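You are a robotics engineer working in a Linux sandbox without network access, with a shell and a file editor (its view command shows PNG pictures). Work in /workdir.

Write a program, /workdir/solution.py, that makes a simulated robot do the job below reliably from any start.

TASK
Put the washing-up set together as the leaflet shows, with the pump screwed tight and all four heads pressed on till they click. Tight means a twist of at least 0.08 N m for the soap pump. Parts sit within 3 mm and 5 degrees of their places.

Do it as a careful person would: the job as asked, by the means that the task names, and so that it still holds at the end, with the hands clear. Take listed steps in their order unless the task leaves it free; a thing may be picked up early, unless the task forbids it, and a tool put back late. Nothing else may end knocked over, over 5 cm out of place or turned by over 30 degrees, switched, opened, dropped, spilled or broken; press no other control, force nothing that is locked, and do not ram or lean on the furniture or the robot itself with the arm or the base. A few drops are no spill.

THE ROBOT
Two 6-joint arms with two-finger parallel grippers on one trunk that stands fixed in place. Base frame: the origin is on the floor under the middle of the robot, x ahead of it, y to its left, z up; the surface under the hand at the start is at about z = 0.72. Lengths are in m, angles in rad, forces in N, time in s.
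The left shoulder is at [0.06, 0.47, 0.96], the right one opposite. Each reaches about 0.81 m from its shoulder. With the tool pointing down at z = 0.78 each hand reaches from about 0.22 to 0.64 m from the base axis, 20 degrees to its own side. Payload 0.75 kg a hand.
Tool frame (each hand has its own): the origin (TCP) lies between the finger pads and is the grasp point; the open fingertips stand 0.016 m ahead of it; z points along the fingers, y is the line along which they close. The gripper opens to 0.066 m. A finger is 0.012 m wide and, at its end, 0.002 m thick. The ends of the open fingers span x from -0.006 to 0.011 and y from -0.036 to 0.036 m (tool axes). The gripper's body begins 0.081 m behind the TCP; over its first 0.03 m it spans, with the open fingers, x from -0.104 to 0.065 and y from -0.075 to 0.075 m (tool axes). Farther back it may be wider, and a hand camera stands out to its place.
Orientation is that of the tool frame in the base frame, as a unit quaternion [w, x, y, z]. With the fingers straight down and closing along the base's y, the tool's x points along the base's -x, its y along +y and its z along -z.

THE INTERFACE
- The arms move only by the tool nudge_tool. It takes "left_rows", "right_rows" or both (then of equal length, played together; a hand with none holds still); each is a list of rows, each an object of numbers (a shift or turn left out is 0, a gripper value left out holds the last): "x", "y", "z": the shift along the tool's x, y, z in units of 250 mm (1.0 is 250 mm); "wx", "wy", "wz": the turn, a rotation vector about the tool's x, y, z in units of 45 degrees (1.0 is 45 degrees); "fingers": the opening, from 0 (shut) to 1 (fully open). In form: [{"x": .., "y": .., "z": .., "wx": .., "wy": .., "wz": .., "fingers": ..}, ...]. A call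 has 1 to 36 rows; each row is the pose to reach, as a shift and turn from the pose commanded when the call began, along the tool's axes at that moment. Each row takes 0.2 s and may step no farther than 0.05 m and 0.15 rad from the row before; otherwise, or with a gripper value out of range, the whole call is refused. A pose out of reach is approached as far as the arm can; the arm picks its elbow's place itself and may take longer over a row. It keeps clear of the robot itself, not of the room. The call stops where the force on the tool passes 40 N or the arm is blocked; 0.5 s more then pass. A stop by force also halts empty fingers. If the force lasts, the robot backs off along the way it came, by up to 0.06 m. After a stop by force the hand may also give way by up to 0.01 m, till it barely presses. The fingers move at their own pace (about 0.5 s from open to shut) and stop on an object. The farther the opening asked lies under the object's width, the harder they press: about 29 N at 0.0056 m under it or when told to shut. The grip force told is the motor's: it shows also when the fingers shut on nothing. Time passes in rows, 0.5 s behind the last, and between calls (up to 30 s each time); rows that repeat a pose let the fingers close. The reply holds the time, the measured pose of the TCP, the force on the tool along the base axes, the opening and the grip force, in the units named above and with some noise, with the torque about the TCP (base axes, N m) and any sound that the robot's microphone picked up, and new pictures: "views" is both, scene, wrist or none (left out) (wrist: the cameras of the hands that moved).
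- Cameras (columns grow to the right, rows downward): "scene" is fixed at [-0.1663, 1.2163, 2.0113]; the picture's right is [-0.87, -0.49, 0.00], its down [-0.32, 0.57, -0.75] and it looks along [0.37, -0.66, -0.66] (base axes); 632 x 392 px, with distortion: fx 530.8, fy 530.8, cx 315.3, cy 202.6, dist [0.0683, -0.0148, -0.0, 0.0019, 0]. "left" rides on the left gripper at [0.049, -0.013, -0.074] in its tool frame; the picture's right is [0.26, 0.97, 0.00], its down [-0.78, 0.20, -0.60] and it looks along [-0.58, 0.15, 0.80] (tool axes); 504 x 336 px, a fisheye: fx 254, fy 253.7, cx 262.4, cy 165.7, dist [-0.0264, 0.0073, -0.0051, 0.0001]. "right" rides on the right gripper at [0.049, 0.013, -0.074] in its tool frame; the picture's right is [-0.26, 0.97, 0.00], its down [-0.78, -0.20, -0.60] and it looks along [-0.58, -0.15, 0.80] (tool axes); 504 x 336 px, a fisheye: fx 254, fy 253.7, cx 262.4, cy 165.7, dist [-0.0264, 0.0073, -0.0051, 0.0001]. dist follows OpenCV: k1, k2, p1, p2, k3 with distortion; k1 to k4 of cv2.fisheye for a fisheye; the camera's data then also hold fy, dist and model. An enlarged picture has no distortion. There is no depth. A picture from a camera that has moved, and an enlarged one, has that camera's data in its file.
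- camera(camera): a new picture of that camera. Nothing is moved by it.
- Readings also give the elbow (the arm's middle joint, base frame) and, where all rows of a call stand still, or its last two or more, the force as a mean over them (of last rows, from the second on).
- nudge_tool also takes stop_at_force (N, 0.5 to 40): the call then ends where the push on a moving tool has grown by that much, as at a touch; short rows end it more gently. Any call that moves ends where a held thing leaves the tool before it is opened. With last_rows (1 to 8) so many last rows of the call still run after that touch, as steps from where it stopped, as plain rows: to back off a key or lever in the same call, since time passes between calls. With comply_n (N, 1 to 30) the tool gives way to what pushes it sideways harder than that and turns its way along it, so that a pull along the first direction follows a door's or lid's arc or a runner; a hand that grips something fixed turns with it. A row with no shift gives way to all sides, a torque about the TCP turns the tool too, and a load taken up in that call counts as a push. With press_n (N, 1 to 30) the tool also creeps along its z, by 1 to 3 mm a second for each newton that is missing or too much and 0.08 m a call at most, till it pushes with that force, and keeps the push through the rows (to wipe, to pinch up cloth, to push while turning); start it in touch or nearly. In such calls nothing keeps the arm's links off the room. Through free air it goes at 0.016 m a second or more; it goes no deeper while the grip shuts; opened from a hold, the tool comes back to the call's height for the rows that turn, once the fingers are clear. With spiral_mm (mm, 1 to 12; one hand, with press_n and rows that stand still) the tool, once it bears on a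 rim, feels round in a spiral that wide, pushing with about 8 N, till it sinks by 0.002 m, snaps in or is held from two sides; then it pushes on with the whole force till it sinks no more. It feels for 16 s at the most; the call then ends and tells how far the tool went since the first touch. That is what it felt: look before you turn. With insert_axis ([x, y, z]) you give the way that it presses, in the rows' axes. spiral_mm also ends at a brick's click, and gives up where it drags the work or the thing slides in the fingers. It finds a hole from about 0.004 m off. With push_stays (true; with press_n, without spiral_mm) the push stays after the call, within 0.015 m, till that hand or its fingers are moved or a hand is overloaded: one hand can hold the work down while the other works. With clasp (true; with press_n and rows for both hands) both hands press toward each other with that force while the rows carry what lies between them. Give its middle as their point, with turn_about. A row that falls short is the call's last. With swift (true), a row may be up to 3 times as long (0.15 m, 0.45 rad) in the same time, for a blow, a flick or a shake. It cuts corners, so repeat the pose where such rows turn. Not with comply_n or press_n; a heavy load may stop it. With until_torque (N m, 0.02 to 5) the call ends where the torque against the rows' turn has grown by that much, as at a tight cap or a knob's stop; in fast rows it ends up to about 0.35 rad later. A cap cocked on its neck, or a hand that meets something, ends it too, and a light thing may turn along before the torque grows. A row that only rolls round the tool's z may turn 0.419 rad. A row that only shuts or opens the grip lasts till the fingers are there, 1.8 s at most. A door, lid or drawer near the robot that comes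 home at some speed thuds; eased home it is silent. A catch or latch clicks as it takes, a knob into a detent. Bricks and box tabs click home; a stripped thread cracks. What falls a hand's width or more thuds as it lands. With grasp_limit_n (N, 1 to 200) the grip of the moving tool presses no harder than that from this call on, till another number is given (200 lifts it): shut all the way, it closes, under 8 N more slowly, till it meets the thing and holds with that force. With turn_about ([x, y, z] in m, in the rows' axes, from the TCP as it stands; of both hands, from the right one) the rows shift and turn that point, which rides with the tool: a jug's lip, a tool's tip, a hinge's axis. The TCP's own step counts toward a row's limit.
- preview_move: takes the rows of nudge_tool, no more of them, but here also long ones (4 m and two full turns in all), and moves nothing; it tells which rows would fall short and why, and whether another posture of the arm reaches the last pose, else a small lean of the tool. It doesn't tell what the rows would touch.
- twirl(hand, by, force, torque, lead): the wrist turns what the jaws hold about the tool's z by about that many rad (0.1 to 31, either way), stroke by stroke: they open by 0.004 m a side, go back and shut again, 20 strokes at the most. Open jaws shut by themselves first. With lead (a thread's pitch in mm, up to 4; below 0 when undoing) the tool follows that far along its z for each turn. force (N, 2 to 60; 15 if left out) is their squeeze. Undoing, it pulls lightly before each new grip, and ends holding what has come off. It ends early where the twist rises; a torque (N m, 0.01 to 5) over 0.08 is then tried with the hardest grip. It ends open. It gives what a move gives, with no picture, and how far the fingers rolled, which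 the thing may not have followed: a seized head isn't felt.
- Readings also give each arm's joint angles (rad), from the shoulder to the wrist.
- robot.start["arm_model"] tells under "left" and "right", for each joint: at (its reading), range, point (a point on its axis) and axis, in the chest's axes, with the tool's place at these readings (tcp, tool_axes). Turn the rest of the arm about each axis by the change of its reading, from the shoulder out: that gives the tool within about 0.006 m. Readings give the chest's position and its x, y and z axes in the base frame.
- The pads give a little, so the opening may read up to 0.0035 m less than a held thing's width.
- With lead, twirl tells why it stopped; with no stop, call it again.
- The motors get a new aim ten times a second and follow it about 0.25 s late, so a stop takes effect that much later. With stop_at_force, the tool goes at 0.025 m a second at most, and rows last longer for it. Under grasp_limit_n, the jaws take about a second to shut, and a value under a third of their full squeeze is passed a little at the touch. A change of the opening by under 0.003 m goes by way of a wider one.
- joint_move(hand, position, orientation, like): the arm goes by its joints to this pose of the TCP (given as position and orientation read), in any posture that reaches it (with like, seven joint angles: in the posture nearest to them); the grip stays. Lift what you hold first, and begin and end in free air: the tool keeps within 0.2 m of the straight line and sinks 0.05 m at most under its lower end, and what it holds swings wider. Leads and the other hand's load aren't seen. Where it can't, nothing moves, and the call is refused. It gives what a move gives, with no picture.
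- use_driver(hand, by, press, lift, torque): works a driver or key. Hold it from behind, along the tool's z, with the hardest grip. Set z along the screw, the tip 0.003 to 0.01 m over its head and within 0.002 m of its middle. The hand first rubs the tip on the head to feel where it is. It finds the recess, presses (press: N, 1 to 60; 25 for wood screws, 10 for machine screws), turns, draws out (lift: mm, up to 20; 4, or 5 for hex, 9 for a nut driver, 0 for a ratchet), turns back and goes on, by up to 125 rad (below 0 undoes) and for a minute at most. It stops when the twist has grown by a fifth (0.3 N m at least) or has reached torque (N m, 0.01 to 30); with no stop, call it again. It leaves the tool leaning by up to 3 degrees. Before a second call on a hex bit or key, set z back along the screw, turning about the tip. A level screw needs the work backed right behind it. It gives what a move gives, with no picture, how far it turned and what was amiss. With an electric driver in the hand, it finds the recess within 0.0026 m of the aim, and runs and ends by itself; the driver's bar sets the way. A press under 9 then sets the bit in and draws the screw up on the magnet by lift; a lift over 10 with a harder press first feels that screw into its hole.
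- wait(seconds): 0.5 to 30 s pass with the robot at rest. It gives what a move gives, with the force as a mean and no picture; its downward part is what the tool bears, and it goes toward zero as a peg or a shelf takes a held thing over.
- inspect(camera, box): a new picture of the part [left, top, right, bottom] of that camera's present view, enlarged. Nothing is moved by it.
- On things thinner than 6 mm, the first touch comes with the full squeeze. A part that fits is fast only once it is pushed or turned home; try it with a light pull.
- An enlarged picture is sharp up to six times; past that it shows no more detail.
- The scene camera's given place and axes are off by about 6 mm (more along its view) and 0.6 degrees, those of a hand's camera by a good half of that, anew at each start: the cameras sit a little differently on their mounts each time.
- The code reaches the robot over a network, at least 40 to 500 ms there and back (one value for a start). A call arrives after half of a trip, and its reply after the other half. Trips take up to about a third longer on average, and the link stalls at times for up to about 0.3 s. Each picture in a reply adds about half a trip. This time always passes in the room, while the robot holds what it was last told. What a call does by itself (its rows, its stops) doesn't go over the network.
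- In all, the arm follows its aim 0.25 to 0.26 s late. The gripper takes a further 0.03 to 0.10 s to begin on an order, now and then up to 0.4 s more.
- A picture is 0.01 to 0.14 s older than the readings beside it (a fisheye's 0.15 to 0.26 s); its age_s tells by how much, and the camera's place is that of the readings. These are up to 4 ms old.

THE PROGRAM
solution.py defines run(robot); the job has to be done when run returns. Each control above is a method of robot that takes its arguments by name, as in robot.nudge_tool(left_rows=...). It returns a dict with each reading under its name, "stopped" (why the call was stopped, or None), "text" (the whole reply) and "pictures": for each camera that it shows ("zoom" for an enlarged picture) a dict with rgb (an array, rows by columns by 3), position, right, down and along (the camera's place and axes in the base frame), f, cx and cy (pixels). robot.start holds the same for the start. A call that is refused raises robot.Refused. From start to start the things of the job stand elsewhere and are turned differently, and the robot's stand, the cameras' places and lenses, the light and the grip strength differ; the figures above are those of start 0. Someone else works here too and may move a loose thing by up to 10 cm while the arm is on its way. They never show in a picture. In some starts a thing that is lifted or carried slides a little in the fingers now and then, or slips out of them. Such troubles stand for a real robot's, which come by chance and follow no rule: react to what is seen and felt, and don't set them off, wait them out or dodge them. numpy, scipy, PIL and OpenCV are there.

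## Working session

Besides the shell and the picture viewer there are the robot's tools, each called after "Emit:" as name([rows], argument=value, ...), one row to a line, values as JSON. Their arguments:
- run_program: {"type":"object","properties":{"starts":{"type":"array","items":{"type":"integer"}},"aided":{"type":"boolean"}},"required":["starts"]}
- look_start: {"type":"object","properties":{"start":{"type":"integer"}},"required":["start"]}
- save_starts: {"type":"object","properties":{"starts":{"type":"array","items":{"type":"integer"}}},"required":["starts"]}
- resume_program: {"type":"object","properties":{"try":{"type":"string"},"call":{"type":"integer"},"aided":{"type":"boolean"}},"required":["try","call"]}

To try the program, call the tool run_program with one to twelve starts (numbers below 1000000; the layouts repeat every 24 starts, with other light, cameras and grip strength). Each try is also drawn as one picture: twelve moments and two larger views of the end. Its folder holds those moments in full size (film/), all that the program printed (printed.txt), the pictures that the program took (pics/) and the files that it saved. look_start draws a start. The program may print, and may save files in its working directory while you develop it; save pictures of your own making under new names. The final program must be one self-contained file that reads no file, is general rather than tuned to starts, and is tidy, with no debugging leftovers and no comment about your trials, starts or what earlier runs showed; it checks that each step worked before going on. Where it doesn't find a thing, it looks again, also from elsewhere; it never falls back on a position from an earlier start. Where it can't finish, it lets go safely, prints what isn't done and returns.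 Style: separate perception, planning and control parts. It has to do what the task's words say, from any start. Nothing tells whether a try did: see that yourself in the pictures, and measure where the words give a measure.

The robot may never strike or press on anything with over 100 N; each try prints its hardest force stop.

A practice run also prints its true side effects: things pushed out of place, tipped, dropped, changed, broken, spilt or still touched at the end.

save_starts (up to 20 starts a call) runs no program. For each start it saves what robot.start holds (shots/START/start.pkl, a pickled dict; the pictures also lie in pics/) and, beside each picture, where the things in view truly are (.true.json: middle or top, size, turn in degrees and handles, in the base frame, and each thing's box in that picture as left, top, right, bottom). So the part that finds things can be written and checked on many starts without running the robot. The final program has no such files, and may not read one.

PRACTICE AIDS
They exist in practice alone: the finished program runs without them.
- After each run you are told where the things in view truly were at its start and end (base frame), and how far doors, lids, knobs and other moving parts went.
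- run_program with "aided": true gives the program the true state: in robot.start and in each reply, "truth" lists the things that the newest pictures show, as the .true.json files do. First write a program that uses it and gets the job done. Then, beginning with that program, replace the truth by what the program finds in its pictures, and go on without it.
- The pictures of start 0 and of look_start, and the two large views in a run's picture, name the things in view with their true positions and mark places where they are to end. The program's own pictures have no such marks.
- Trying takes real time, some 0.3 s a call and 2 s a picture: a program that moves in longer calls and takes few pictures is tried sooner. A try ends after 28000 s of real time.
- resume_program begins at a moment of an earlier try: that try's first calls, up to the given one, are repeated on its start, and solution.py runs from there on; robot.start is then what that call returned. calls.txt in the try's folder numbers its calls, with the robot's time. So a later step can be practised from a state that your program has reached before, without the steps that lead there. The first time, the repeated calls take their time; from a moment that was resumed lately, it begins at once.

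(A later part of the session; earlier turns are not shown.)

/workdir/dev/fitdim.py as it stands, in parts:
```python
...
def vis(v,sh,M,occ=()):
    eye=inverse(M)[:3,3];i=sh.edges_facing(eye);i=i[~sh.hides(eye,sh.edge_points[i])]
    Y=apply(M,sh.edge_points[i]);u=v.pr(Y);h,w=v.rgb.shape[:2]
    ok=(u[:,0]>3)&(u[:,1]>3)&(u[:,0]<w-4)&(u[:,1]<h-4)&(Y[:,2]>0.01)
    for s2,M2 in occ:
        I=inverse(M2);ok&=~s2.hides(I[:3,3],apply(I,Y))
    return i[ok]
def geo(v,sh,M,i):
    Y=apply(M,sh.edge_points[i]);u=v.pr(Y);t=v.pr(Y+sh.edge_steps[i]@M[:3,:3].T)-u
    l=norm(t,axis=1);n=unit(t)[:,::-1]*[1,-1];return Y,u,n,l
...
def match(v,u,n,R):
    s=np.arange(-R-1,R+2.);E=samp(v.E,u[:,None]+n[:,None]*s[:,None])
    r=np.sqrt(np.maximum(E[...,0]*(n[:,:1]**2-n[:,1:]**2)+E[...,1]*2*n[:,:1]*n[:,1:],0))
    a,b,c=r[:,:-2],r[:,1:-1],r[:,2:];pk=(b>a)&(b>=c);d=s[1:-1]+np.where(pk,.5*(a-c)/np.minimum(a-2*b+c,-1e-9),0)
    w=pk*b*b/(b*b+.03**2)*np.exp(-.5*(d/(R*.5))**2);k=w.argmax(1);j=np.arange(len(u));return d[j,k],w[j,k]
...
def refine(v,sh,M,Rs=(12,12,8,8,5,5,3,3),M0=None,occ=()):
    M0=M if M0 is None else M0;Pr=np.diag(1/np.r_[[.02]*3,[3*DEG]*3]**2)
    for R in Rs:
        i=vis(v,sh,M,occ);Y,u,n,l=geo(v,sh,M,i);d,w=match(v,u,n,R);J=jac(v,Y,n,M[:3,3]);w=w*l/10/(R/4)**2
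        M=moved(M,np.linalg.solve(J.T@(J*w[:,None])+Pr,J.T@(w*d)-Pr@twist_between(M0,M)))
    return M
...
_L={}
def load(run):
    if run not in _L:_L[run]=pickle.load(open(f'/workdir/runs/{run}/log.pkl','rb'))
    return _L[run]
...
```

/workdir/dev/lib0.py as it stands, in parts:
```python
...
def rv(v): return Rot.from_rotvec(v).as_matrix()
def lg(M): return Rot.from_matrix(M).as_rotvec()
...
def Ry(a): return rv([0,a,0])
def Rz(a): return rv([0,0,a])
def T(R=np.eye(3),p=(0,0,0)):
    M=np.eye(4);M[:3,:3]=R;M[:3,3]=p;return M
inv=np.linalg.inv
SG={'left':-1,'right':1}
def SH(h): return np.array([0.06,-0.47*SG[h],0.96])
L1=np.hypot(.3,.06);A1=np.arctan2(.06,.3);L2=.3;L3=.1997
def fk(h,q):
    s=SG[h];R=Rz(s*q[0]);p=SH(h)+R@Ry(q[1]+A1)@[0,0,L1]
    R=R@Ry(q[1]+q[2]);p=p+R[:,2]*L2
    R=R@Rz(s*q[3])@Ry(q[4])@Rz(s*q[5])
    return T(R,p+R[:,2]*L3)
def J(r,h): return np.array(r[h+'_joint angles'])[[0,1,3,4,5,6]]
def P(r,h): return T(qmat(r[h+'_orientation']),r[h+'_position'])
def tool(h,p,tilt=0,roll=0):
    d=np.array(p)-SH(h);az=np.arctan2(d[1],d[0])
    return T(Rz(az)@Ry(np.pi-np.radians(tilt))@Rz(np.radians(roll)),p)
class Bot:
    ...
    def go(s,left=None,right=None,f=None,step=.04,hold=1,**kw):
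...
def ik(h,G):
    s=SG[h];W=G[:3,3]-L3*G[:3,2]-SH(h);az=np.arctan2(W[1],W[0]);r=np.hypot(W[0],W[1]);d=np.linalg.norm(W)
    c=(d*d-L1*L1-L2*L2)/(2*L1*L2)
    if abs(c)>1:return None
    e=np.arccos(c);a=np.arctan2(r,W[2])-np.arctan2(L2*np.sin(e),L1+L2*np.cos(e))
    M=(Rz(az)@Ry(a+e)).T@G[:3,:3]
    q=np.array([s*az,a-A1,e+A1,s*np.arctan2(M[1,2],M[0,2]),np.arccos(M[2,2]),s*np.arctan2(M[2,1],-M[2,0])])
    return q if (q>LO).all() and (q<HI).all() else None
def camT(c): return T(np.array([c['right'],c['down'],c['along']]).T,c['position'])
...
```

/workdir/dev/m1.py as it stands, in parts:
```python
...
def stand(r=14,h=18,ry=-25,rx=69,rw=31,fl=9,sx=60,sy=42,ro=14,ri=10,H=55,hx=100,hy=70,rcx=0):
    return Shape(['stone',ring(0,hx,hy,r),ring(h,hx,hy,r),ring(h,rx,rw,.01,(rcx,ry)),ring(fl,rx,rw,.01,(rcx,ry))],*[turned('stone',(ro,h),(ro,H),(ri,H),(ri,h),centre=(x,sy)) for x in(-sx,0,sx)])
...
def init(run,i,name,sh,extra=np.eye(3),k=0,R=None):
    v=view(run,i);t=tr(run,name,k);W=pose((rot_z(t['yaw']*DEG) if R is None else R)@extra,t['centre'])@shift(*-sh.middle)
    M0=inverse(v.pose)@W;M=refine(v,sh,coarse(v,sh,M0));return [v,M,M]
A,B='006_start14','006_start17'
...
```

```bash
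cd /workdir; ls -l --time-style=full-iso runs/008*/{solution.py,log.pkl} | awk '{print $7,$9}'; cat > dev/m3.py <<'E'
__name__='x';exec(open('/workdir/dev/m1.py').read())
sh=stand(r=14.5,h=17.5,ry=-27.1,rx=68.8,rw=30.8,fl=8,sx=65,sy=45,ro=13.5,ri=10.2,H=52.6)
out={}
for s in(1,25,49,73):
    run=f'008_start{s}';L=load(run);o=[]
    for i,e in enumerate(L):
        v,M,_=init(run,i,'stone sink stand',sh);M=refine(v,sh,M,(6,4,3,3))
        j=vis(v,sh,M);Y,u,n,l=geo(v,sh,M,j);d,w=match(v,u,n,3)
        o.append(dict(h=e[0],M=M,cam=v.pose,r={k:x for k,x in e[3].items() if k!='truth'},q=(w*l).sum()/l.sum(),rms=np.sqrt((w*d*d).sum()/w.sum())))
    out[s]=o;_L.clear();print(s,np.percentile([a['q'] for a in o],[0,10,50]),np.percentile([a['rms'] for a in o],[50,90,100]))
pickle.dump(out,open('/workdir/tmp/kin.pkl','wb'))
E
time OMP_NUM_THREADS=1 python3 dev/m3.py
cat > dev/m4.py <<'E'
exec(open('/workdir/dev/lib0.py').read())
from scipy.optimize import least_squares
np.set_printoptions(precision=2)
D=pickle.load(open('/workdir/tmp/kin.pkl','rb'))
def tw(x): return T(rv(x[3:]),x[:3])
def err(A,B): return np.r_[B[:3,3]-A[:3,3],lg(B[:3,:3]@A[:3,:3].T)]
def jac(h,q): return np.array([err(fk(h,q),fk(h,q+np.eye(6)[k]*1e-6))*1e6 for k in range(6)]).T
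W=T(Rz(np.radians(-4)),[.36,-.04,.7225])
for s,o in D.items():
  for h in SG:
    O=[a for a in o if a['h']==h];Mt=inv(P(O[0]['r'],h))@O[0]['cam']
    Q=np.array([J(a['r'],h) for a in O])
    Q=np.array([ik(h,P(a['r'],h)) for a in O])
    def res(x,raw=False):
        r=np.array([err(fk(h,q+x[:6])@Mt@tw(x[6:12])@a['M'],W@tw(x[12:18])) for a,q in zip(O,Q)])
        if raw: return r
        return np.r_[(r/[.001,.001,.001,.005,.005,.005]).ravel(),x[6:12]/[.003,.003,.003,.005,.005,.005],x[12:]/[.0005,.0005,.002,1e-4,1e-4,.005]]
    x=least_squares(res,np.zeros(18),loss='soft_l1').x;r=res(x,1)
    print(s,h,'off',np.degrees(x[:6]),'mount',x[6:9]*1e3,np.degrees(x[9:12]),'rms',r[:26,:3].std(0)*1e3,np.degrees(r[:26,3:].std(0)))
    if s==1 and h=='left':
        for a,q in zip(O,Q):
            G=W@tw(x[12:18])@inv(a['M'])@inv(Mt@tw(x[6:12]));F=np.r_[a['r'][h+'_wrist_force'],a['r'][h+'_moment']]
            print(a['r']['tag'],np.degrees(q).round(),'true-read',np.degrees(ik(h,G)-q),'cmd-read',np.degrees(ik(h,a['r']['cmd'])-q),'tau',jac(h,q).T@F)
E
python3 dev/m4.py
```

```text
13:37:05.063927464 runs/008_start1/log.pkl
13:32:32.782668794 runs/008_start1/solution.py
13:36:51.995926913 runs/008_start25/log.pkl
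13:32:34.502657804 runs/008_start25/solution.py
13:36:46.963926700 runs/008_start49/log.pkl
13:32:30.923915901 runs/008_start49/solution.py
13:37:25.739928336 runs/008_start73/log.pkl
13:32:32.123675702 runs/008_start73/solution.py
1 [0.583 0.7   0.753] [0.615 0.686 0.73 ]
25 [0.651 0.681 0.733] [0.62  0.701 0.743]
49 [0.595 0.677 0.727] [0.617 0.707 0.762]
73 [0.622 0.665 0.718] [0.63  0.715 0.757]
real	5m18.099s
user	5m12.070s
sys	0m1.110s
Traceback (most recent call last):
  File "/workdir/dev/m4.py", line 13, in <module>
    Q=np.array([ik(h,P(a['r'],h)) for a in O])
ValueError: setting an array element with a sequence. The requested array has an inhomogeneous shape after 1 dimensions. The detected shape was (51,) + inhomogeneous part.
```

```bash
cd /workdir; python3 - <<'E'
s=open('dev/m4.py').read()
s=s.replace("W=T(Rz","def nik(h,G,q):\n    for i in range(4): q=q+np.linalg.lstsq(jac(h,q),err(fk(h,q),G))[0]\n    return q\nW=T(Rz")
s=s.replace("    Q=np.array([ik(h,P(a['r'],h)) for a in O])\n","    print('read vs fk',np.array([err(fk(h,q),P(a['r'],h)) for a,q in zip(O,Q)]).mean(0)*1e3,np.array([err(fk(h,q),P(a['r'],h)) for a,q in zip(O,Q)]).std(0)*1e3)\n    Q=np.array([nik(h,a['cam']@inv(Mt),q) for a,q in zip(O,Q)])\n")
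s=s.replace("ik(h,G)-q","nik(h,G,q)-q").replace("ik(h,a['r']['cmd'])","nik(h,a['r']['cmd'],q)")
s=s.replace("Mt=inv(P(O[0]['r'],h))@O[0]['cam']","Mt=np.mean([inv(P(a['r'],h))@a['cam'] for a in O],0);Mt[:3,:3]=rv(lg(Mt[:3,:3]))\n    if s==1:print(Mt[:3,3].round(5).tolist(),lg(Mt[:3,:3]).round(5).tolist())")
s=s.replace("print(a['r']['tag'],np","if a['r']['tag']!='r' or np.random.rand()<.5: print(a['r']['tag'],np")
open('dev/m4.py','w').write(s)
E
python3 dev/m4.py
```

```text
[0.04822, -0.01377, -0.07388] [-0.54446, -0.41929, 1.26404]
read vs fk [-0.17  0.31  0.16 -0.57 -0.1   1.03] [0.32 0.27 0.4  1.13 1.41 1.16]
1 left off [-0.02 -0.    0.33  0.35 -1.29  0.52] mount [ 2.86  0.53 -1.8 ] [0.04 0.42 0.19] rms [0.38 0.46 0.39] [0.13 0.15 0.08]
r [ 69.  23.  82. -36.  64. -73.] true-read [ 0.33  0.29 -0.02  0.01 -0.83  0.91] cmd-read [-0.13 -1.28  0.83  0.39 -0.42 -0.61] tau [ 1.27  0.5  -2.83 -0.47 -2.22 -0.09]
r [61. 45. 45. -4. 86.  2.] true-read [ 0.07 -0.14  0.6   0.27 -1.48  0.62] cmd-read [ 0.14  0.86 -1.15 -0.12  0.78  0.12] tau [-0.51  1.91  4.24  0.04  3.36 -0.02]
r [102.  23.  98. -51.  76.  21.] true-read [-0.15 -0.28  0.65  0.45 -1.53  0.4 ] cmd-read [ 0.07  0.22  0.05  0.17 -0.26  0.23] tau [-1.16 -0.22  2.1   0.69  1.34 -0.  ]
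r [32. 17. 87. 35. 82.  6.] true-read [ 0.07 -0.16  0.48  0.37 -1.46  0.59] cmd-read [ 0.17  0.55 -0.86 -0.28  0.4   0.7 ] tau [ 1.02  0.2   2.5  -0.54  1.51 -0.04]
r [ 52.  50.  31.  24. 106.  65.] true-read [ 0.12 -1.29  2.77  0.01 -2.56  0.08] cmd-read [-0.37 -0.22  0.53 -0.36  0.03  0.  ] tau [ 2.06  1.99  3.61  0.19  3.43 -0.04]
r [ 49.  53.  18.  34. 109.  79.] true-read [ 0.24 -2.03  4.19 -0.31 -3.07 -0.55] cmd-read [-0.2  -0.44  1.32 -0.14 -0.4  -0.65] tau [ 0.36 -0.14  0.5  -0.02  1.05  0.03]
r [ 81.  25.  72. -35.  80.  65.] true-read [ 0.02 -0.53  1.33  0.21 -1.99  0.86] cmd-read [-0.38 -1.08  0.36  0.01 -0.54 -0.35] tau [ 1.99  0.2  -3.11 -0.03 -2.58  0.04]
r [ 90.  21.  94. -43.  67.  39.] true-read [-0.2  -0.33  0.71  0.51 -1.67  0.3 ] cmd-read [-0.05  0.23  0.74 -0.03 -0.32 -0.15] tau [-0.11 -1.22 -1.01 -0.24 -0.32  0.05]
r [47. 23. 98. 47. 46. 34.] true-read [ 0.03 -0.14  0.67  0.56 -1.67  0.27] cmd-read [-0.32 -0.7   0.22  0.12 -0.45 -0.29] tau [-1.28  0.81 -2.7   0.22 -1.82 -0.11]
r [45. 15. 81. 19. 72. 17.] true-read [ 0.04 -0.16  0.6   0.4  -1.54  0.43] cmd-read [-0.07 -0.69 -0.63 -0.57  0.15 -0.19] tau [ 0.23  2.47  1.27 -0.05 -0.39  0.06]
c [58. 38. 63.  0. 77. -2.] true-read [ 0.07  0.06  0.19  0.15 -1.12  0.68] cmd-read [-0.23 -0.93  0.05 -0.1  -0.15  0.02] tau [-0.23 -0.18 -3.32 -0.   -2.7   0.01]
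j0 4 [62. 38. 63.  0. 77. -1.] true-read [ 0.07  0.12  0.15  0.18 -1.16  0.63] cmd-read [ 0.15 -0.77  0.06 -0.03 -0.25 -0.12] tau [ 0.1   2.32  2.11 -0.05  0.55 -0.02]
j0 0 [58. 38. 62.  0. 78. -1.] true-read [ 0.09  0.04  0.23  0.16 -1.18  0.69] cmd-read [-0.05 -0.87  0.58 -0.01 -0.54 -0.04] tau [0.69 1.93 2.43 0.35 1.05 0.01]
j0 -4 [54. 38. 63.  0. 77. -2.] true-read [-0.   -0.1   0.44  0.27 -1.4   0.56] cmd-read [-0.15 -0.84 -0.2   0.01  0.17  0.  ] tau [ 0.39 -0.53 -3.89  0.14 -3.01  0.01]
j0 0 [58. 38. 63.  0. 77. -1.] true-read [ 0.04  0.08  0.21  0.21 -1.18  0.64] cmd-read [ 0.02 -0.73 -0.08  0.06 -0.06 -0.16] tau [ 0.41  0.78 -0.5   0.25 -0.65  0.05]
j1 4 [58. 41. 62. -0. 77. -1.] true-read [ 0.03 -0.02  0.36  0.19 -1.3   0.64] cmd-read [ 0.01  0.24  0.2   0.09 -0.26 -0.14] tau [ 0.14  0.47  2.57  0.04  2.1  -0.01]
j1 0 [58. 39. 62. -0. 78. -1.] true-read [ 0.06  0.04  0.26  0.23 -1.22  0.64] cmd-read [ 0.03 -1.45  0.27  0.13 -0.35 -0.14] tau [ 0.31  2.21  0.28  0.19 -1.01  0.  ]
j1 -4 [58. 34. 63.  0. 77. -1.] true-read [ 0.13  0.18 -0.06  0.16 -0.98  0.75] cmd-read [ 0.05 -1.21  0.16  0.08 -0.18 -0.1 ] tau [-0.02  0.67 -2.31  0.07 -2.31  0.01]
j1 0 [58. 37. 62. -0. 77. -1.] true-read [ 0.07  0.06  0.2   0.21 -1.17  0.66] cmd-read [ 0.03  0.17  0.24  0.13 -0.18 -0.15] tau [ 0.31  0.23  1.92  0.08  1.44 -0.  ]
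j2 4 [58. 37. 66. -0. 77. -1.] true-read [-0.01 -0.08  0.49  0.28 -1.43  0.61] cmd-read [-0.    0.11  0.51  0.16 -0.16 -0.14] tau [ 0.01 -1.38 -1.09  0.01 -0.16  0.01]
j2 0 [58. 37. 63.  0. 77. -1.] true-read [ 0.09  0.04  0.19  0.18 -1.13  0.69] cmd-read [ 0.01  0.07  0.12  0.08 -0.2  -0.12] tau [-0.18 -0.2   0.54  0.04  0.74  0.02]
j2 -4 [58. 37. 59.  0. 77. -1.] true-read [ 0.15  0.24 -0.22  0.11 -0.81  0.74] cmd-read [-0.01  0.01 -0.18  0.07 -0.29 -0.15] tau [-0.07  1.26  2.64  0.08  1.89 -0.02]
j2 0 [58. 37. 62. -0. 77. -1.] true-read [ 0.04  0.09  0.11  0.22 -1.1   0.63] cmd-read [-0.04  0.1   0.19  0.09  0.1  -0.16] tau [-0.12 -1.51 -2.09 -0.02 -0.93  0.02]
j3 4 [58. 37. 63.  4. 77. -1.] true-read [ 0.11  0.18 -0.09  0.14 -0.91  0.69] cmd-read [-0.02  0.06 -0.08  0.15  0.15 -0.18] tau [ 0.08  0.28  1.06 -0.09  0.62 -0.02]
j3 0 [58. 37. 63.  1. 77. -1.] true-read [ 0.04  0.08  0.14  0.22 -1.15  0.64] cmd-read [-0.04  0.11 -0.12 -0.47  0.02 -0.14] tau [-0.24 -0.22  0.12 -0.    0.25  0.02]
j3 -4 [58. 37. 63. -4. 77. -1.] true-read [ 0.02 -0.01  0.31  0.25 -1.29  0.6 ] cmd-read [-0.05  0.07 -0.02 -0.1   0.   -0.11] tau [-0.2   0.47  1.96  0.1   1.52  0.04]
j3 0 [58. 37. 63. -0. 77. -1.] true-read [ 0.07  0.07  0.15  0.18 -1.11  0.66] cmd-read [-0.06  0.02  0.13  0.46 -0.19 -0.13] tau [ 0.02 -0.34 -0.04 -0.09  0.17 -0.03]
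j4 4 [58. 37. 63. -0. 81. -1.] true-read [ 0.01 -0.07  0.44  0.29 -1.36  0.59] cmd-read [-0.04 -0.    0.02  0.15 -0.05 -0.1 ] tau [-0.05  1.22  2.34  0.    1.28  0.03]
j4 0 [58. 37. 62.  0. 78. -1.] true-read [ 0.04  0.04  0.18  0.22 -1.13  0.63] cmd-read [-0.06 -0.01  0.34 -0.01 -0.53 -0.08] tau [-0.16 -0.17  0.52  0.03  0.74  0.  ]
j4 -4 [58. 37. 62.  0. 73. -1.] true-read [ 0.13  0.19 -0.11  0.13 -0.89  0.74] cmd-read [-0.03 -0.04  0.39 -0.09 -0.28 -0.04] tau [-0.06 -0.71 -0.06  0.11  0.34  0.05]
j4 0 [58. 37. 62.  0. 77. -1.] true-read [ 0.07  0.08  0.14  0.21 -1.12  0.64] cmd-read [-0.04 -0.03  0.36 -0.04 -0.06 -0.08] tau [ 0.03  0.6   1.12 -0.07  0.54  0.  ]
j5 4 [58. 37. 62.  0. 77.  3.] true-read [ 0.09  0.1   0.09  0.18 -1.06  0.69] cmd-read [-0.04 -0.03  0.35 -0.02 -0.08 -0.03] tau [-0.21  0.06  0.18  0.04  0.05  0.03]
j5 0 [58. 37. 62.  0. 77. -2.] true-read [ 0.06  0.09  0.14  0.21 -1.12  0.65] cmd-read [-0.05 -0.06  0.37 -0.03 -0.1   0.05] tau [-0.05  0.    0.42 -0.    0.25 -0.02]
j5 -4 [58. 37. 62.  0. 77. -5.] true-read [ 0.08  0.02  0.27  0.2  -1.21  0.68] cmd-read [-0.03 -0.13  0.48 -0.03 -0.17 -0.17] tau [ 0.02 -0.12  0.37 -0.07  0.28  0.02]
j5 0 [58. 37. 62.  0. 77. -1.] true-read [ 0.07  0.05  0.18  0.18 -1.11  0.67] cmd-read [-0.04 -0.13  0.43 -0.02 -0.14 -0.04] tau [-0.21 -0.1   0.22  0.    0.14 -0.02]
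[0.04758, 0.01378, -0.07366] [-0.44738, -0.58254, 1.75863]
read vs fk [-0.17 -0.21  0.09  0.65 -0.41 -0.81] [0.25 0.26 0.36 1.4  1.1  1.26]
1 right off [ 1.    0.29 -0.06 -0.82 -2.21 -4.02] mount [ 0.83  0.8  -7.06] [ 0.42 -0.33 -0.21] rms [0.31 0.34 0.49] [0.24 0.19 0.06]
read vs fk [-0.11  0.27  0.19 -0.67 -0.2   0.82] [0.28 0.28 0.38 1.29 0.95 1.14]
25 left off [-0.01 -0.07  0.3   0.34 -1.32  0.32] mount [-1.56 -0.94 -3.44] [-0.37  0.32  0.22] rms [0.37 0.54 0.38] [0.16 0.13 0.09]
read vs fk [-0.1  -0.36  0.15  0.37 -0.76 -0.83] [0.32 0.3  0.35 1.23 1.13 1.37]
25 right off [ 1.16  0.18 -0.   -0.84 -2.21 -3.17] mount [ 2.22 -2.66 -6.31] [ 0.27 -0.34 -0.23] rms [0.3  0.37 0.46] [0.28 0.2  0.05]
read vs fk [-0.11  0.26  0.21 -0.61 -0.68  0.4 ] [0.27 0.26 0.36 1.23 0.93 1.09]
49 left off [ 0.03 -0.1   0.33  0.35 -1.31  0.56] mount [-2.38 -0.29 -5.  ] [-0.24  0.19  0.16] rms [0.31 0.44 0.37] [0.14 0.08 0.06]
read vs fk [-0.15 -0.35  0.12  0.51 -0.54 -0.48] [0.26 0.32 0.33 1.12 1.13 1.38]
49 right off [ 1.16  0.26 -0.04 -0.8  -2.19 -2.94] mount [ 1.7   2.91 -1.7 ] [ 0.38 -0.28 -0.2 ] rms [0.35 0.35 0.51] [0.23 0.22 0.07]
read vs fk [-0.17  0.23  0.17 -0.64 -0.06  0.77] [0.27 0.25 0.37 1.33 1.   1.16]
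73 left off [ 0.02 -0.09  0.3   0.41 -1.31  0.1 ] mount [-2.78 -2.03 -9.18] [0.   0.18 0.16] rms [0.32 0.44 0.34] [0.14 0.09 0.07]
read vs fk [-0.16 -0.28  0.16  0.54 -0.35 -0.66] [0.27 0.24 0.39 1.16 1.26 0.98]
73 right off [ 1.22  0.24 -0.08 -0.82 -2.17 -3.57] mount [6.48 2.   0.85] [ 0.   -0.21 -0.18] rms [0.29 0.33 0.44] [0.18 0.18 0.06]
```

```bash
cd /workdir; cat > dev/m5.py <<'E'
exec(open('/workdir/dev/m4.py').read().split('for s,o in D')[0])
def U(h,q):
    s=SG[h];R=Rz(s*q[0]);e=R@Ry(q[1]+A1)@[0,0,L1];R=R@Ry(q[1]+q[2]);w=e+R[:,2]*L2;G=fk(h,q)
    return 9.81*(.79*.7*e[2]+.32*(e+R[:,2]*.1)[2]+.41*(e+R[:,2]*.25)[2]+.75*(w+G[:3,:3]@[-.012,0,.085])[2])
def tg(h,q): return np.array([(U(h,q+np.eye(6)[k]*1e-5)-U(h,q))*-1e5 for k in range(6)])
for s,o in D.items():
  for h in SG:
    O=[a for a in o if a['h']==h];Mt=np.mean([inv(P(a['r'],h))@a['cam'] for a in O],0);Mt[:3,:3]=rv(lg(Mt[:3,:3]))
    Q=np.array([nik(h,a['cam']@inv(Mt),J(a['r'],h)) for a in O]);G=np.array([tg(h,q) for q in Q]);dq=np.tanh(np.diff(Q,axis=0,prepend=Q[:1])/.02)
    if s==1: print(np.array([err(Mt,inv(P(a['r'],h))@a['cam']) for a in O]).std(0)*1e3)
    O=O[:27]
    for nm,Fe in(('none',0*G),('grav',G),('sign',np.tanh(G/.03)),('dir',dq)):
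        def res(x,raw=False):
            r=np.array([err(fk(h,q+x[:6]+x[18:]*f)@Mt@tw(x[6:12])@a['M'],W@tw(x[12:18])) for a,q,f in zip(O,Q,Fe)])
            if raw: return r
            return np.r_[(r/[.0003,.0003,.0003,.002,.002,.001]).ravel(),x[6:12]/[.003,.003,.005,.005,.005,.005],x[12:18]/[.0005,.0005,.002,1e-4,1e-4,.005],x[18:]/.02]
        x=least_squares(res,np.zeros(24),loss='soft_l1').x;r=res(x,1)
        print(s,h[0],nm,np.degrees(x[:6]),np.degrees(x[18:]),'rms',r[:,:3].std(0)*1e3,np.degrees(r[:,3:].std(0)),(x[14]*1e3).round(1))
E
python3 dev/m5.py
```

```text
[0.61 0.43 0.36 0.96 0.89 0.81]
1 l none [-0.    0.05  0.28  0.42 -1.31  0.59] [0. 0. 0. 0. 0. 0.] rms [0.24 0.31 0.22] [0.12 0.11 0.05] -1.0
1 l grav [-0.02 -0.08  0.27  0.41 -1.33  0.6 ] [-0.    0.01  0.03  0.13  0.01 -0.12] rms [0.24 0.29 0.22] [0.12 0.11 0.05] -1.3
1 l sign [-0.01  0.06  0.3   0.42 -1.33  0.6 ] [ 0.   -0.   -0.    0.02 -0.01 -0.03] rms [0.25 0.29 0.21] [0.12 0.11 0.05] -1.4
1 l dir [-0.01  0.01  0.31  0.41 -1.3   0.59] [ 0.    0.02  0.02  0.    0.03 -0.  ] rms [0.22 0.32 0.22] [0.12 0.11 0.04] -0.8
[0.66 0.63 0.42 0.89 0.92 0.81]
1 r none [ 1.09  0.16 -0.15 -0.79 -2.21 -3.83] [0. 0. 0. 0. 0. 0.] rms [0.19 0.28 0.38] [0.26 0.12 0.04] -0.7
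1 r grav [ 1.1   0.14  0.1  -0.78 -2.23 -3.83] [ 0.   -0.   -0.07  0.17  0.25  0.45] rms [0.19 0.3  0.4 ] [0.25 0.12 0.04] -1.4
1 r sign [ 1.1   0.16 -0.15 -0.79 -2.24 -3.83] [ 0.    0.   -0.    0.03  0.03  0.02] rms [0.2  0.27 0.38] [0.25 0.12 0.04] -1.3
1 r dir [ 1.08  0.15 -0.13 -0.79 -2.22 -3.83] [-0.   -0.02 -0.03 -0.   -0.02 -0.02] rms [0.19 0.26 0.39] [0.26 0.12 0.03] -0.6
25 l none [-0.01  0.    0.25  0.4  -1.32  0.39] [0. 0. 0. 0. 0. 0.] rms [0.23 0.37 0.24] [0.13 0.09 0.05] -0.7
25 l grav [-0.01 -0.06  0.47  0.41 -1.31  0.38] [ 0.    0.01 -0.06  0.03  0.11  0.1 ] rms [0.26 0.36 0.22] [0.13 0.09 0.06] -0.8
25 l sign [-0.01  0.01  0.26  0.41 -1.33  0.39] [-0.    0.   -0.    0.    0.01 -0.02] rms [0.23 0.38 0.24] [0.13 0.09 0.05] -0.9
25 l dir [-0.   -0.02  0.26  0.38 -1.29  0.38] [0.02 0.03 0.04 0.01 0.03 0.  ] rms [0.26 0.38 0.24] [0.12 0.09 0.05] -0.5
25 r none [ 1.25  0.06 -0.1  -0.8  -2.21 -3.04] [0. 0. 0. 0. 0. 0.] rms [0.19 0.33 0.36] [0.32 0.15 0.05] -0.1
25 r grav [ 1.27  0.09  0.13 -0.8  -2.22 -3.04] [-0.   -0.   -0.07  0.07  0.24  0.13] rms [0.19 0.35 0.36] [0.31 0.15 0.04] -0.7
25 r sign [ 1.27  0.07 -0.09 -0.8  -2.25 -3.04] [ 0.    0.   -0.    0.03  0.04 -0.  ] rms [0.19 0.32 0.35] [0.31 0.15 0.04] -1.0
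25 r dir [ 1.25  0.05 -0.08 -0.8  -2.23 -3.04] [-0.   -0.02 -0.03  0.   -0.02 -0.01] rms [0.19 0.33 0.35] [0.32 0.15 0.04] -0.2
49 l none [ 0.03 -0.04  0.3   0.4  -1.32  0.61] [0. 0. 0. 0. 0. 0.] rms [0.22 0.32 0.26] [0.12 0.07 0.04] -0.8
49 l grav [ 0.02 -0.08  0.47  0.4  -1.31  0.6 ] [-0.    0.   -0.05  0.   -0.    0.2 ] rms [0.24 0.31 0.26] [0.12 0.07 0.04] -0.6
49 l sign [ 0.03 -0.04  0.3   0.4  -1.32  0.61] [-0.    0.   -0.   -0.01 -0.01 -0.  ] rms [0.23 0.32 0.27] [0.12 0.06 0.04] -0.6
49 l dir [ 0.03 -0.08  0.32  0.39 -1.3   0.6 ] [ 0.01  0.02  0.03  0.    0.03 -0.01] rms [0.22 0.34 0.27] [0.12 0.07 0.04] -0.5
49 r none [ 1.25  0.11 -0.16 -0.76 -2.17 -2.7 ] [0. 0. 0. 0. 0. 0.] rms [0.18 0.34 0.37] [0.3  0.15 0.04] -0.1
49 r grav [ 1.24 -0.12  0.15 -0.75 -2.18 -2.67] [ 0.    0.02 -0.07 -0.01  0.21  0.1 ] rms [0.17 0.34 0.31] [0.3  0.15 0.04] 0.3
49 r sign [ 1.28  0.14 -0.2  -0.76 -2.19 -2.68] [-0.    0.   -0.   -0.    0.04  0.01] rms [0.19 0.34 0.33] [0.29 0.15 0.04] -0.5
49 r dir [ 1.25  0.08 -0.12 -0.76 -2.19 -2.68] [-0.01 -0.01 -0.04 -0.01 -0.03 -0.01] rms [0.18 0.32 0.36] [0.3  0.15 0.04] -0.0
73 l none [ 0.02 -0.02  0.25  0.45 -1.31  0.13] [0. 0. 0. 0. 0. 0.] rms [0.24 0.34 0.24] [0.11 0.08 0.05] -0.7
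73 l grav [ 0.02 -0.12  0.49  0.45 -1.3   0.13] [-0.    0.01 -0.06 -0.09 -0.    0.1 ] rms [0.26 0.32 0.24] [0.11 0.07 0.05] -0.1
73 l sign [ 0.02 -0.01  0.25  0.45 -1.32  0.13] [-0.   -0.   -0.   -0.02 -0.   -0.02] rms [0.24 0.34 0.25] [0.11 0.07 0.05] -0.6
73 l dir [ 0.03 -0.04  0.26  0.44 -1.3   0.13] [ 0.01  0.01  0.02  0.    0.02 -0.01] rms [0.24 0.34 0.26] [0.11 0.08 0.04] -0.6
73 r none [ 1.31  0.12 -0.17 -0.8  -2.16 -3.44] [0. 0. 0. 0. 0. 0.] rms [0.19 0.31 0.34] [0.24 0.12 0.04] -0.1
73 r grav [ 1.28 -0.15  0.01 -0.8  -2.17 -3.44] [ 0.    0.02 -0.01  0.03  0.01  0.23] rms [0.17 0.3  0.31] [0.24 0.13 0.04] 0.4
73 r sign [ 1.32  0.11 -0.17 -0.8  -2.17 -3.44] [ 0.   -0.   -0.    0.01  0.01  0.01] rms [0.18 0.32 0.34] [0.23 0.12 0.04] -0.3
73 r dir [ 1.32  0.11 -0.14 -0.8  -2.18 -3.44] [-0.   -0.02 -0.03  0.01 -0.02 -0.01] rms [0.18 0.31 0.34] [0.23 0.12 0.04] -0.1
```

```bash
cd /workdir; cat > dev/m6.py <<'E'
exec(open('/workdir/dev/m5.py').read().split('for s,o in D')[0])
def fk2(h,q,x):
    s=SG[h];e=x[:18].reshape(6,3);R=rv(e[0])@Rz(s*q[0])@rv(e[1])@Ry(q[1]);p=SH(h)+x[18:21]+R@(np.array([.06,0,.3])+x[21:24])
    R=R@rv(e[2])@Ry(q[2]);p=p+R@(np.array([0,0,.2])+x[24:27]);R=R@rv(e[3])@Rz(s*q[3]);p=p+R@[0,0,.1]
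    R=R@rv(e[4])@Ry(q[4]);p=p+R@[0,0,.0697];R=R@rv(e[5])@Rz(s*q[5]);return T(R,p+R@[0,0,.13])
sg=np.full((6,3),.005);sg[range(6),[2,1,1,2,1,2]]=.05
mounts={}
for s,o in D.items():
  for h in SG:
    O=[a for a in o if a['h']==h];Mt=np.mean([inv(P(a['r'],h))@a['cam'] for a in O],0);Mt[:3,:3]=rv(lg(Mt[:3,:3]))
    st=pickle.load(open('/workdir/shots/1/start.pkl','rb'));M0=inv(P(st,h))@camT(st['pictures'][h]);print('mount',Mt[:3,3]*1e3,M0[:3,3]*1e3,np.degrees(err(Mt,M0)[3:]))
    O=O[:27]
    for nm,Q in(('cam',np.array([nik(h,a['cam']@inv(M0),J(a['r'],h)) for a in O])),('tcp',np.array([nik(h,P(a['r'],h),J(a['r'],h)) for a in O])),('jnt',np.array([J(a['r'],h) for a in O]))):
        def res(x,raw=False):
            r=np.array([err(fk2(h,q,x)@M0@tw(x[27:33])@a['M'],W@tw(x[33:39])) for a,q in zip(O,Q)])
            if raw: return r
            return np.r_[(r/[.0002,.0002,.0002,.001,.001,.0005]).ravel(),x[:18]/sg.ravel(),x[18:27]/.0005,x[27:33]/[.003,.003,.005,.005,.005,.005],x[33:]/[.0005,.0005,.002,1e-4,1e-4,.005]]
        x=least_squares(res,np.zeros(39),loss='soft_l1',max_nfev=12).x;r=res(x,1)
        print(s,h[0],nm,'rms',r[:,:3].std(0)*1e3,np.degrees(r[:,3:].std(0)),(x[35]*1e3).round(1),x[27:30]*1e3)
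        if nm=='cam':print('   ',np.degrees(x[:18]),x[18:27]*1e3);mounts[s,h]=M0@tw(x[27:33])
pickle.dump(mounts,open('/workdir/tmp/mounts.pkl','wb'))
E
python3 dev/m6.py
```

```text
Traceback (most recent call last):
  File "/workdir/dev/m6.py", line 1, in <module>
    exec(open('/workdir/dev/m5.py').read().split('for s,o in D')[0])
    ~~~~^^^^^^^^^^^^^^^^^^^^^^^^^^^^^^^^^^^^^^^^^^^^^^^^^^^^^^^^^^^^
  File "<string>", line 1
    exec(open('/workdir/dev/m4.py').read().split('
                                                 ^
SyntaxError: unterminated string literal (detected at line 1)
```

```bash
cd /workdir; sed -i '1s/m5.py/m4.py/' dev/m6.py; time python3 dev/m6.py
```

```text
mount [ 48.22 -13.77 -73.88] [ 49.24 -13.76 -73.91] [ 0.07  0.01 -0.03]
1 l cam rms [0.81 0.43 0.74] [0.12 0.17 0.22] 0.6 [ 4.45  0.92 -2.53]
    [ 0.04  0.02  0.1  -0.04 -0.04  0.1  -0.05 -0.07  0.09 -0.1  -0.09 -0.12 -0.17 -0.36 -0.12  0.02 -0.34 -0.22] [-1.82  0.23 -0.44  1.35 -0.43  0.41  1.35 -0.43  0.73]
1 l tcp rms [0.77 0.54 0.78] [0.14 0.2  0.23] 0.9 [ 5.55  1.13 -1.86]
1 l jnt rms [0.52 0.44 0.44] [0.09 0.09 0.06] -0.7 [ 4.16  1.47 -0.53]
mount [ 47.58  13.78 -73.66] [ 48.83  14.75 -74.  ] [0.13 0.02 0.03]
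1 r cam rms [2.28 2.47 0.98] [0.79 0.47 0.37] 1.1 [ 1.93  0.95 -6.71]
    [-0.07 -0.27  0.52 -0.23 -0.2   0.52 -0.46 -0.25  0.41 -0.3  -0.27 -0.26 -0.52 -0.46 -0.26  0.15 -0.42 -0.76] [ 0.47 -3.78 -0.91  2.8  -0.28  0.42  1.78 -0.29  0.55]
1 r tcp rms [1.53 1.22 0.59] [0.71 0.34 0.16] 1.7 [-2.37 -2.3  -8.32]
1 r jnt rms [0.89 1.1  0.67] [0.45 0.23 0.2 ] 2.7 [-3.33  0.75 -8.47]
mount [ 49.18 -13.26 -74.07] [ 49.24 -13.76 -73.91] [ 0.03 -0.03 -0.02]
25 l cam rms [0.16 0.17 0.3 ] [0.07 0.06 0.03] 0.1 [-0.27 -0.66 -3.  ]
    [ 0.26 -0.21  0.04 -0.01  0.05  0.04 -0.02  0.06  0.15  0.04  0.05 -0.24 -0.06 -0.69 -0.23 -0.01 -0.64 -0.25] [-1.13 -0.65  0.1  -0.86 -0.33  0.27 -0.33 -0.33 -0.15]
25 l tcp rms [0.96 0.75 1.1 ] [0.19 0.18 0.4 ] 0.9 [ 0.78  1.37 -2.31]
25 l jnt rms [1.12 0.68 0.67] [0.1  0.1  0.18] 0.1 [ 0.06 -0.42 -2.23]
mount [ 47.71  12.37 -73.81] [ 48.83  14.75 -74.  ] [ 0.18  0.   -0.01]
25 r cam rms [1.57 1.99 0.69] [0.71 0.39 0.34] 1.4 [ 2.12 -2.49 -6.71]
    [-0.04 -0.24  0.37 -0.24 -0.2   0.36 -0.38 -0.25  0.24 -0.17 -0.28 -0.22 -0.35 -0.53 -0.22  0.14 -0.5  -0.53] [-1.34 -2.09 -1.26  2.1   0.45 -0.45  1.84  0.46 -0.04]
25 r tcp rms [2.32 3.37 1.  ] [0.78 0.6  0.59] 0.2 [ 1.01 -0.58 -3.37]
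25 r jnt rms [1.67 1.48 1.12] [0.39 0.18 0.24] 2.9 [ -3.63  -3.8  -11.06]
mount [ 49.28 -13.13 -74.09] [ 49.24 -13.76 -73.91] [ 0.05 -0.    0.04]
49 l cam rms [0.71 0.64 0.93] [0.14 0.14 0.33] 0.7 [-1.19  0.79 -4.08]
    [-0.03 -0.03  0.09 -0.04 -0.11  0.08 -0.04 -0.13  0.07 -0.12 -0.14 -0.1  -0.14 -0.31 -0.1   0.02 -0.29 -0.15] [-1.89  0.71 -0.63  1.32 -0.86  0.82  1.27 -0.86  1.23]
49 l tcp rms [1.16 1.11 1.18] [0.19 0.17 0.39] 0.3 [-0.58  1.48 -2.77]
49 l jnt rms [0.54 0.45 0.42] [0.1  0.1  0.05] 0.0 [-1.09  0.42 -4.84]
mount [ 47.83  12.22 -73.81] [ 48.83  14.75 -74.  ] [0.13 0.02 0.05]
49 r cam rms [0.95 0.95 0.41] [0.61 0.26 0.11] 1.9 [ 0.4   1.55 -4.16]
    [-0.15 -0.23  0.31 -0.21 -0.1   0.31 -0.26 -0.17  0.31  0.03 -0.18 -0.25 -0.23 -0.82 -0.25  0.05 -0.76 -0.64] [-1.62 -1.39 -1.18  1.99  0.43 -0.57  0.52  0.44 -0.51]
49 r tcp rms [1.1  1.16 0.48] [0.69 0.31 0.2 ] 1.9 [-0.36  1.69 -3.12]
49 r jnt rms [1.26 1.11 0.59] [0.63 0.28 0.19] 2.1 [-0.82  2.39 -3.12]
mount [ 49.   -12.86 -73.62] [ 49.24 -13.76 -73.91] [ 0.08 -0.02 -0.09]
73 l cam rms [0.81 1.13 1.01] [0.14 0.12 0.28] 0.1 [-1.99 -2.07 -6.75]
    [-0.01 -0.05  0.07 -0.04 -0.11  0.07 -0.03 -0.12  0.05 -0.12 -0.13 -0.12 -0.09 -0.31 -0.12  0.04 -0.29 -0.09] [-1.57  1.27 -0.21  1.02 -1.25  0.66  0.52 -1.25  1.33]
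73 l tcp rms [0.26 0.37 0.27] [0.11 0.12 0.06] -0.0 [-1.27 -1.65 -7.89]
73 l jnt rms [0.86 0.43 0.35] [0.13 0.12 0.07] 1.0 [-0.94 -0.72 -9.76]
mount [ 48.05  12.05 -73.85] [ 48.83  14.75 -74.  ] [ 0.14  0.06 -0.06]
73 r cam rms [0.98 0.92 0.32] [0.5  0.24 0.11] 1.7 [ 4.92  0.88 -0.57]
    [-0.19 -0.35  0.39 -0.23 -0.07  0.39 -0.23 -0.13  0.41  0.03 -0.14 -0.24 -0.28 -0.93 -0.24  0.02 -0.86 -0.9 ] [-0.89 -1.97 -0.73  1.29  0.26 -1.47 -0.11  0.27 -1.21]
73 r tcp rms [1.12 1.09 0.45] [0.52 0.22 0.13] 2.7 [ 2.39  1.67 -0.98]
73 r jnt rms [1.51 1.23 0.77] [0.58 0.28 0.2 ] 2.4 [ 4.09  2.87 -1.05]
real	0m38.224s
user	0m36.767s
sys	0m0.244s
```

```bash
cd /workdir; sed -i "s/loss='soft_l1',max_nfev=12/method='lm'/; s/x\[18:27\]\/.0005/x[18:21]\/.0015,x[21:27]\/.0005/; s/;print('mount'.*$//" dev/m6.py; time python3 dev/m6.py
```

```text
1 l cam rms [0.2  0.17 0.18] [0.07 0.07 0.03] -1.0 [ 4.09  0.57 -0.5 ]
    [ 0.32 -0.23 -0.11  0.04 -0.13 -0.   -0.07  0.32  0.07 -0.02 -0.02 -0.54 -0.   -1.29 -0.01 -0.07 -0.02 -0.83] [-1.19  0.92  0.56 -0.03  0.17 -0.16  0.02  0.17 -0.23]
1 l tcp rms [0.28 0.26 0.2 ] [0.08 0.08 0.05] -1.2 [4.75 1.34 0.03]
1 l jnt rms [0.41 0.4  0.42] [0.09 0.09 0.06] -0.5 [ 4.74  1.09 -0.09]
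1 r cam rms [0.17 0.22 0.28] [0.25 0.1  0.04] -0.1 [-0.11  0.8  -6.8 ]
    [-0.18 -0.22  0.77 -0.03  0.21  0.01  0.01 -0.21 -0.06 -0.03  0.01 -0.7   0.02 -1.63 -0.01 -0.04 -0.66 -3.62] [-3.72 -2.86  0.07  0.01 -0.32  0.02 -0.01 -0.32 -0.75]
1 r tcp rms [0.16 0.22 0.25] [0.26 0.1  0.07] -0.6 [-1.94  1.32 -6.14]
1 r jnt rms [0.26 0.37 0.44] [0.23 0.1  0.06] 0.4 [-1.94  1.18 -6.28]
25 l cam rms [0.1  0.15 0.21] [0.06 0.06 0.03] -0.3 [-0.12 -0.82 -2.51]
    [ 0.28 -0.32 -0.1  -0.   -0.12 -0.   -0.01  0.23  0.11  0.02  0.08 -0.49 -0.03 -1.18 -0.   -0.01 -0.15 -0.62] [-0.85  0.14  0.19  0.03 -0.23  0.15 -0.07 -0.23 -0.12]
25 l tcp rms [0.17 0.2  0.25] [0.08 0.07 0.04] -0.6 [ 0.53 -0.06 -2.14]
25 l jnt rms [0.32 0.42 0.39] [0.09 0.06 0.05] -0.2 [ 0.69 -0.16 -1.9 ]
25 r cam rms [0.18 0.25 0.28] [0.31 0.11 0.05] 0.3 [ 1.09 -2.51 -6.18]
    [-0.18 -0.3   0.94 -0.03  0.17  0.01  0.01 -0.18 -0.02  0.   -0.02 -0.69 -0.   -1.67 -0.01  0.   -0.59 -2.74] [-3.88 -2.71 -0.15 -0.01 -0.31 -0.08  0.02 -0.31 -0.78]
25 r tcp rms [0.22 0.27 0.31] [0.31 0.12 0.07] 0.2 [-0.72 -2.1  -5.92]
25 r jnt rms [0.33 0.31 0.37] [0.31 0.12 0.07] 0.7 [-0.7  -2.06 -5.55]
49 l cam rms [0.14 0.17 0.2 ] [0.07 0.05 0.03] -0.7 [-1.46 -0.08 -4.22]
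    [ 0.18 -0.29 -0.1   0.   -0.05 -0.   -0.01  0.26  0.09  0.06  0.04 -0.48 -0.04 -1.31 -0.   -0.   -0.01 -0.77] [-0.93  0.21  0.39 -0.06 -0.08 -0.28 -0.03 -0.08  0.01]
49 l tcp rms [0.19 0.23 0.18] [0.07 0.07 0.05] -0.1 [-0.74  0.64 -4.05]
49 l jnt rms [0.39 0.33 0.37] [0.09 0.08 0.04] -0.0 [-0.72  0.83 -4.15]
49 r cam rms [0.14 0.23 0.26] [0.3  0.12 0.04] 0.4 [ 0.69  3.16 -1.82]
    [-0.01 -0.34  0.95  0.01  0.43  0.01  0.   -0.29 -0.08  0.01  0.03 -0.69 -0.01 -1.61 -0.01 -0.03 -0.66 -2.48] [-3.87 -2.36 -0.25 -0.01 -0.23 -0.07 -0.03 -0.23 -0.86]
49 r tcp rms [0.25 0.27 0.26] [0.3  0.12 0.06] 0.0 [-1.1   3.59 -1.19]
49 r jnt rms [0.43 0.44 0.43] [0.29 0.1  0.06] 1.1 [-1.04  3.71 -1.1 ]
73 l cam rms [0.13 0.16 0.2 ] [0.08 0.06 0.03] -0.4 [-1.76 -1.77 -8.67]
    [ 0.1  -0.32 -0.12  0.01  0.04 -0.   -0.04  0.25  0.12  0.02  0.02 -0.51 -0.07 -1.47 -0.    0.01  0.14 -0.29] [-1.03  0.18  0.22 -0.03 -0.11 -0.14 -0.01 -0.11 -0.19]
73 l tcp rms [0.19 0.24 0.22] [0.1  0.07 0.05] -0.4 [-1.28 -1.05 -7.54]
73 l jnt rms [0.42 0.41 0.36] [0.11 0.07 0.05] -0.2 [-1.28 -0.59 -8.4 ]
73 r cam rms [0.12 0.23 0.26] [0.23 0.11 0.04] 0.5 [5.77 2.18 0.82]
    [-0.06 -0.25  1.02 -0.    0.31  0.01  0.02 -0.3  -0.09 -0.01  0.07 -0.72 -0.02 -1.68 -0.01 -0.03 -0.56 -3.26] [-3.85 -2.29 -0.27 -0.03 -0.5  -0.18 -0.06 -0.5  -0.83]
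73 r tcp rms [0.2  0.25 0.23] [0.22 0.11 0.06] 1.1 [4.   2.55 1.41]
73 r jnt rms [0.52 0.38 0.46] [0.22 0.13 0.05] 0.7 [4.08 2.46 2.08]
real	0m31.626s
user	0m31.056s
sys	0m0.105s
```

```bash
cd /workdir; cat > dev/e6.py <<'E'
def run(robot):
    b=Bot(robot);out=[]
    G={'left':tool('left',[0.38,0.15,0.92],0,0),'right':tool('right',[0.5,-0.1,0.92],45,0)}
    b.go(**G,hold=3);q0={h:ik(h,G[h]) for h in SG}
    def rec(tag): out.append((tag,dict(b.cmd),{k:v for k,v in b.last.items() if k not in('truth','pictures')}))
    rec('s')
    for i in range(3): b.last=robot.wait(seconds=3);rec('w')
    for d in np.r_[np.arange(0,1.6,.08),np.arange(1.6,-1.6,-.08),np.arange(-1.6,1,.08)]:
        b.go(**{h:fk(h,q0[h]+np.radians(d)) for h in SG},hold=1);rec('j')
    for ax in range(3):
        b.go(**G)
        for d in np.r_[np.arange(0,10,1),np.arange(10,-10,-1)]:
            b.go(**{h:T(p=np.eye(3)[ax]*d*.001)@G[h] for h in SG},hold=1);rec('c')
    pickle.dump(out,open('log.pkl','wb'))
E
cat dev/lib0.py dev/e6.py > solution.py
cat > dev/m7.py <<'E'
exec(open('/workdir/dev/m6.py').read().split('mounts={}')[0])
for s in (25,):
  o=D[s]
  for h in SG:
    O=[a for a in o if a['h']==h][:27]
    st=pickle.load(open('/workdir/shots/1/start.pkl','rb'));M0=inv(P(st,h))@camT(st['pictures'][h])
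    Q=np.array([nik(h,a['cam']@inv(M0),J(a['r'],h)) for a in O])
    for nm,F1,F2 in(('none',0*Q,0*Q),('sin',np.sin(Q),np.cos(Q)),('sin2',np.sin(2*Q),np.cos(2*Q))):
        def res(x,raw=False):
            r=np.array([err(fk2(h,q+f*x[39:45]+g*x[45:],x)@M0@tw(x[27:33])@a['M'],W@tw(x[33:39])) for a,q,f,g in zip(O,Q,F1,F2)])
            if raw: return r
            return np.r_[(r/[.0002,.0002,.0002,.001,.001,.0005]).ravel(),x[:18]/sg.ravel(),x[18:21]/.003,x[21:27]/.0005,x[27:33]/[.003,.003,.005,.005,.005,.005],x[33:39]/[.0005,.0005,.002,1e-4,1e-4,.005],x[39:]/.01]
        x=least_squares(res,np.zeros(51),method='lm').x;r=res(x,1)
        print(s,h[0],nm,'rms',r[:,:3].std(0)*1e3,np.degrees(r[:,3:].std(0)),np.degrees(x[39:]))
        if nm=='none' and h=='right':print(np.degrees(r[:,3]),np.array([a['q'] for a in O]))
E
python3 dev/m7.py
```

```text
25 l none rms [0.1  0.15 0.21] [0.06 0.06 0.03] [0. 0. 0. 0. 0. 0. 0. 0. 0. 0. 0. 0.]
25 l sin rms [0.09 0.15 0.22] [0.06 0.05 0.03] [ 0.11  0.09 -0.03  0.05  0.14 -0.   -0.06  0.04 -0.07 -0.05  0.01  0.  ]
25 l sin2 rms [0.09 0.15 0.22] [0.06 0.05 0.03] [-0.01  0.01 -0.01  0.03  0.01 -0.02 -0.04  0.01  0.01 -0.02 -0.03 -0.  ]
25 r none rms [0.18 0.25 0.28] [0.31 0.11 0.05] [0. 0. 0. 0. 0. 0. 0. 0. 0. 0. 0. 0.]
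[ 0.13 -0.16 -0.12 -0.05 -0.12  0.43 -0.1   0.03 -0.1   0.34  0.02  0.34 -0.08 -0.08  0.08  0.05 -0.    0.35  0.13  0.14  0.47 -0.21 -0.28 -0.66 -0.    0.45 -0.99] [0.66 0.78 0.77 0.77 0.81 0.75 0.7  0.78 0.73 0.7  0.67 0.77 0.71 0.81 0.79 0.8  0.79 0.78 0.76 0.72 0.68 0.8  0.8  0.7  0.78 0.69 0.75]
25 r sin rms [0.18 0.21 0.3 ] [0.27 0.1  0.03] [ 0.26  0.07  0.2  -0.08 -0.08 -0.08  0.06 -0.08 -0.29 -0.1   0.01  0.  ]
25 r sin2 rms [0.2  0.22 0.3 ] [0.27 0.1  0.04] [ 0.06 -0.04 -0.11 -0.06  0.04 -0.05 -0.06 -0.01 -0.05 -0.03  0.01  0.  ]
```

Emit:
run_program(starts=[5], aided=true)

```text
start 5: the program ran to its end; ended at 210 s after 190 calls; force stops 0; side effects: none; picture: runs/009_start5/film.png
truly, at the start (base frame, m): stone sink stand middle [0.562, -0.031, 0.748], turned -66.0 degrees; white sponge holder middle [0.623, 0.421, 0.76], turned 97.0 degrees; green divider middle [0.442, 0.225, 0.768], turned -90.0 degrees; green divider middle [0.502, 0.225, 0.768], turned -90.0 degrees; green soap dispenser middle [0.358, 0.101, 0.77], turned -80.0 degrees; pink sponge block middle [0.364, 0.181, 0.762], turned -80.0 degrees; blue scouring block middle [0.363, 0.376, 0.734], turned -66.0 degrees; teal tipped brush handle middle [0.645, -0.385, 0.784], turned -90.0 degrees; orange tipped brush handle middle [0.645, -0.225, 0.784], turned -90.0 degrees; purple tipped brush handle middle [0.645, -0.305, 0.784], turned -90.0 degrees; soap pump middle [0.37, 0.03, 0.735], turned -32.0 degrees; pump head middle [0.544, 0.135, 0.73], turned 1.0 degrees; teal bottle brush head middle [0.348, -0.076, 0.755], turned -43.0 degrees; orange pot brush head middle [0.457, -0.252, 0.754], turned -153.0 degrees; purple sponge head middle [0.586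, -0.362, 0.762], turned -4.0 degrees; walnut drying board middle [0.55, -0.305, 0.737], turned -90.0 degrees
truly, at the end (base frame, m): stone sink stand middle [0.562, -0.031, 0.748], turned -66.0 degrees; white sponge holder middle [0.623, 0.421, 0.76], turned 97.0 degrees; green divider middle [0.442, 0.225, 0.768], turned -90.0 degrees; green divider middle [0.502, 0.225, 0.768], turned -90.0 degrees; green soap dispenser middle [0.358, 0.101, 0.77], turned -80.0 degrees; pink sponge block middle [0.364, 0.181, 0.762], turned -80.0 degrees; blue scouring block middle [0.363, 0.376, 0.734], turned -66.0 degrees; teal tipped brush handle middle [0.645, -0.385, 0.784], turned -90.0 degrees; orange tipped brush handle middle [0.645, -0.225, 0.784], turned -90.0 degrees; purple tipped brush handle middle [0.645, -0.305, 0.784], turned -90.0 degrees; soap pump middle [0.37, 0.03, 0.735], turned -32.0 degrees; pump head middle [0.544, 0.135, 0.73], turned 1.0 degrees; teal bottle brush head middle [0.348, -0.076, 0.755], turned -43.0 degrees; orange pot brush head middle [0.457, -0.252, 0.754], turned -153.0 degrees; purple sponge head middle [0.586, -0.362, 0.762], turned -4.0 degrees; walnut drying board middle [0.55, -0.305, 0.737], turned -90.0 degrees
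```

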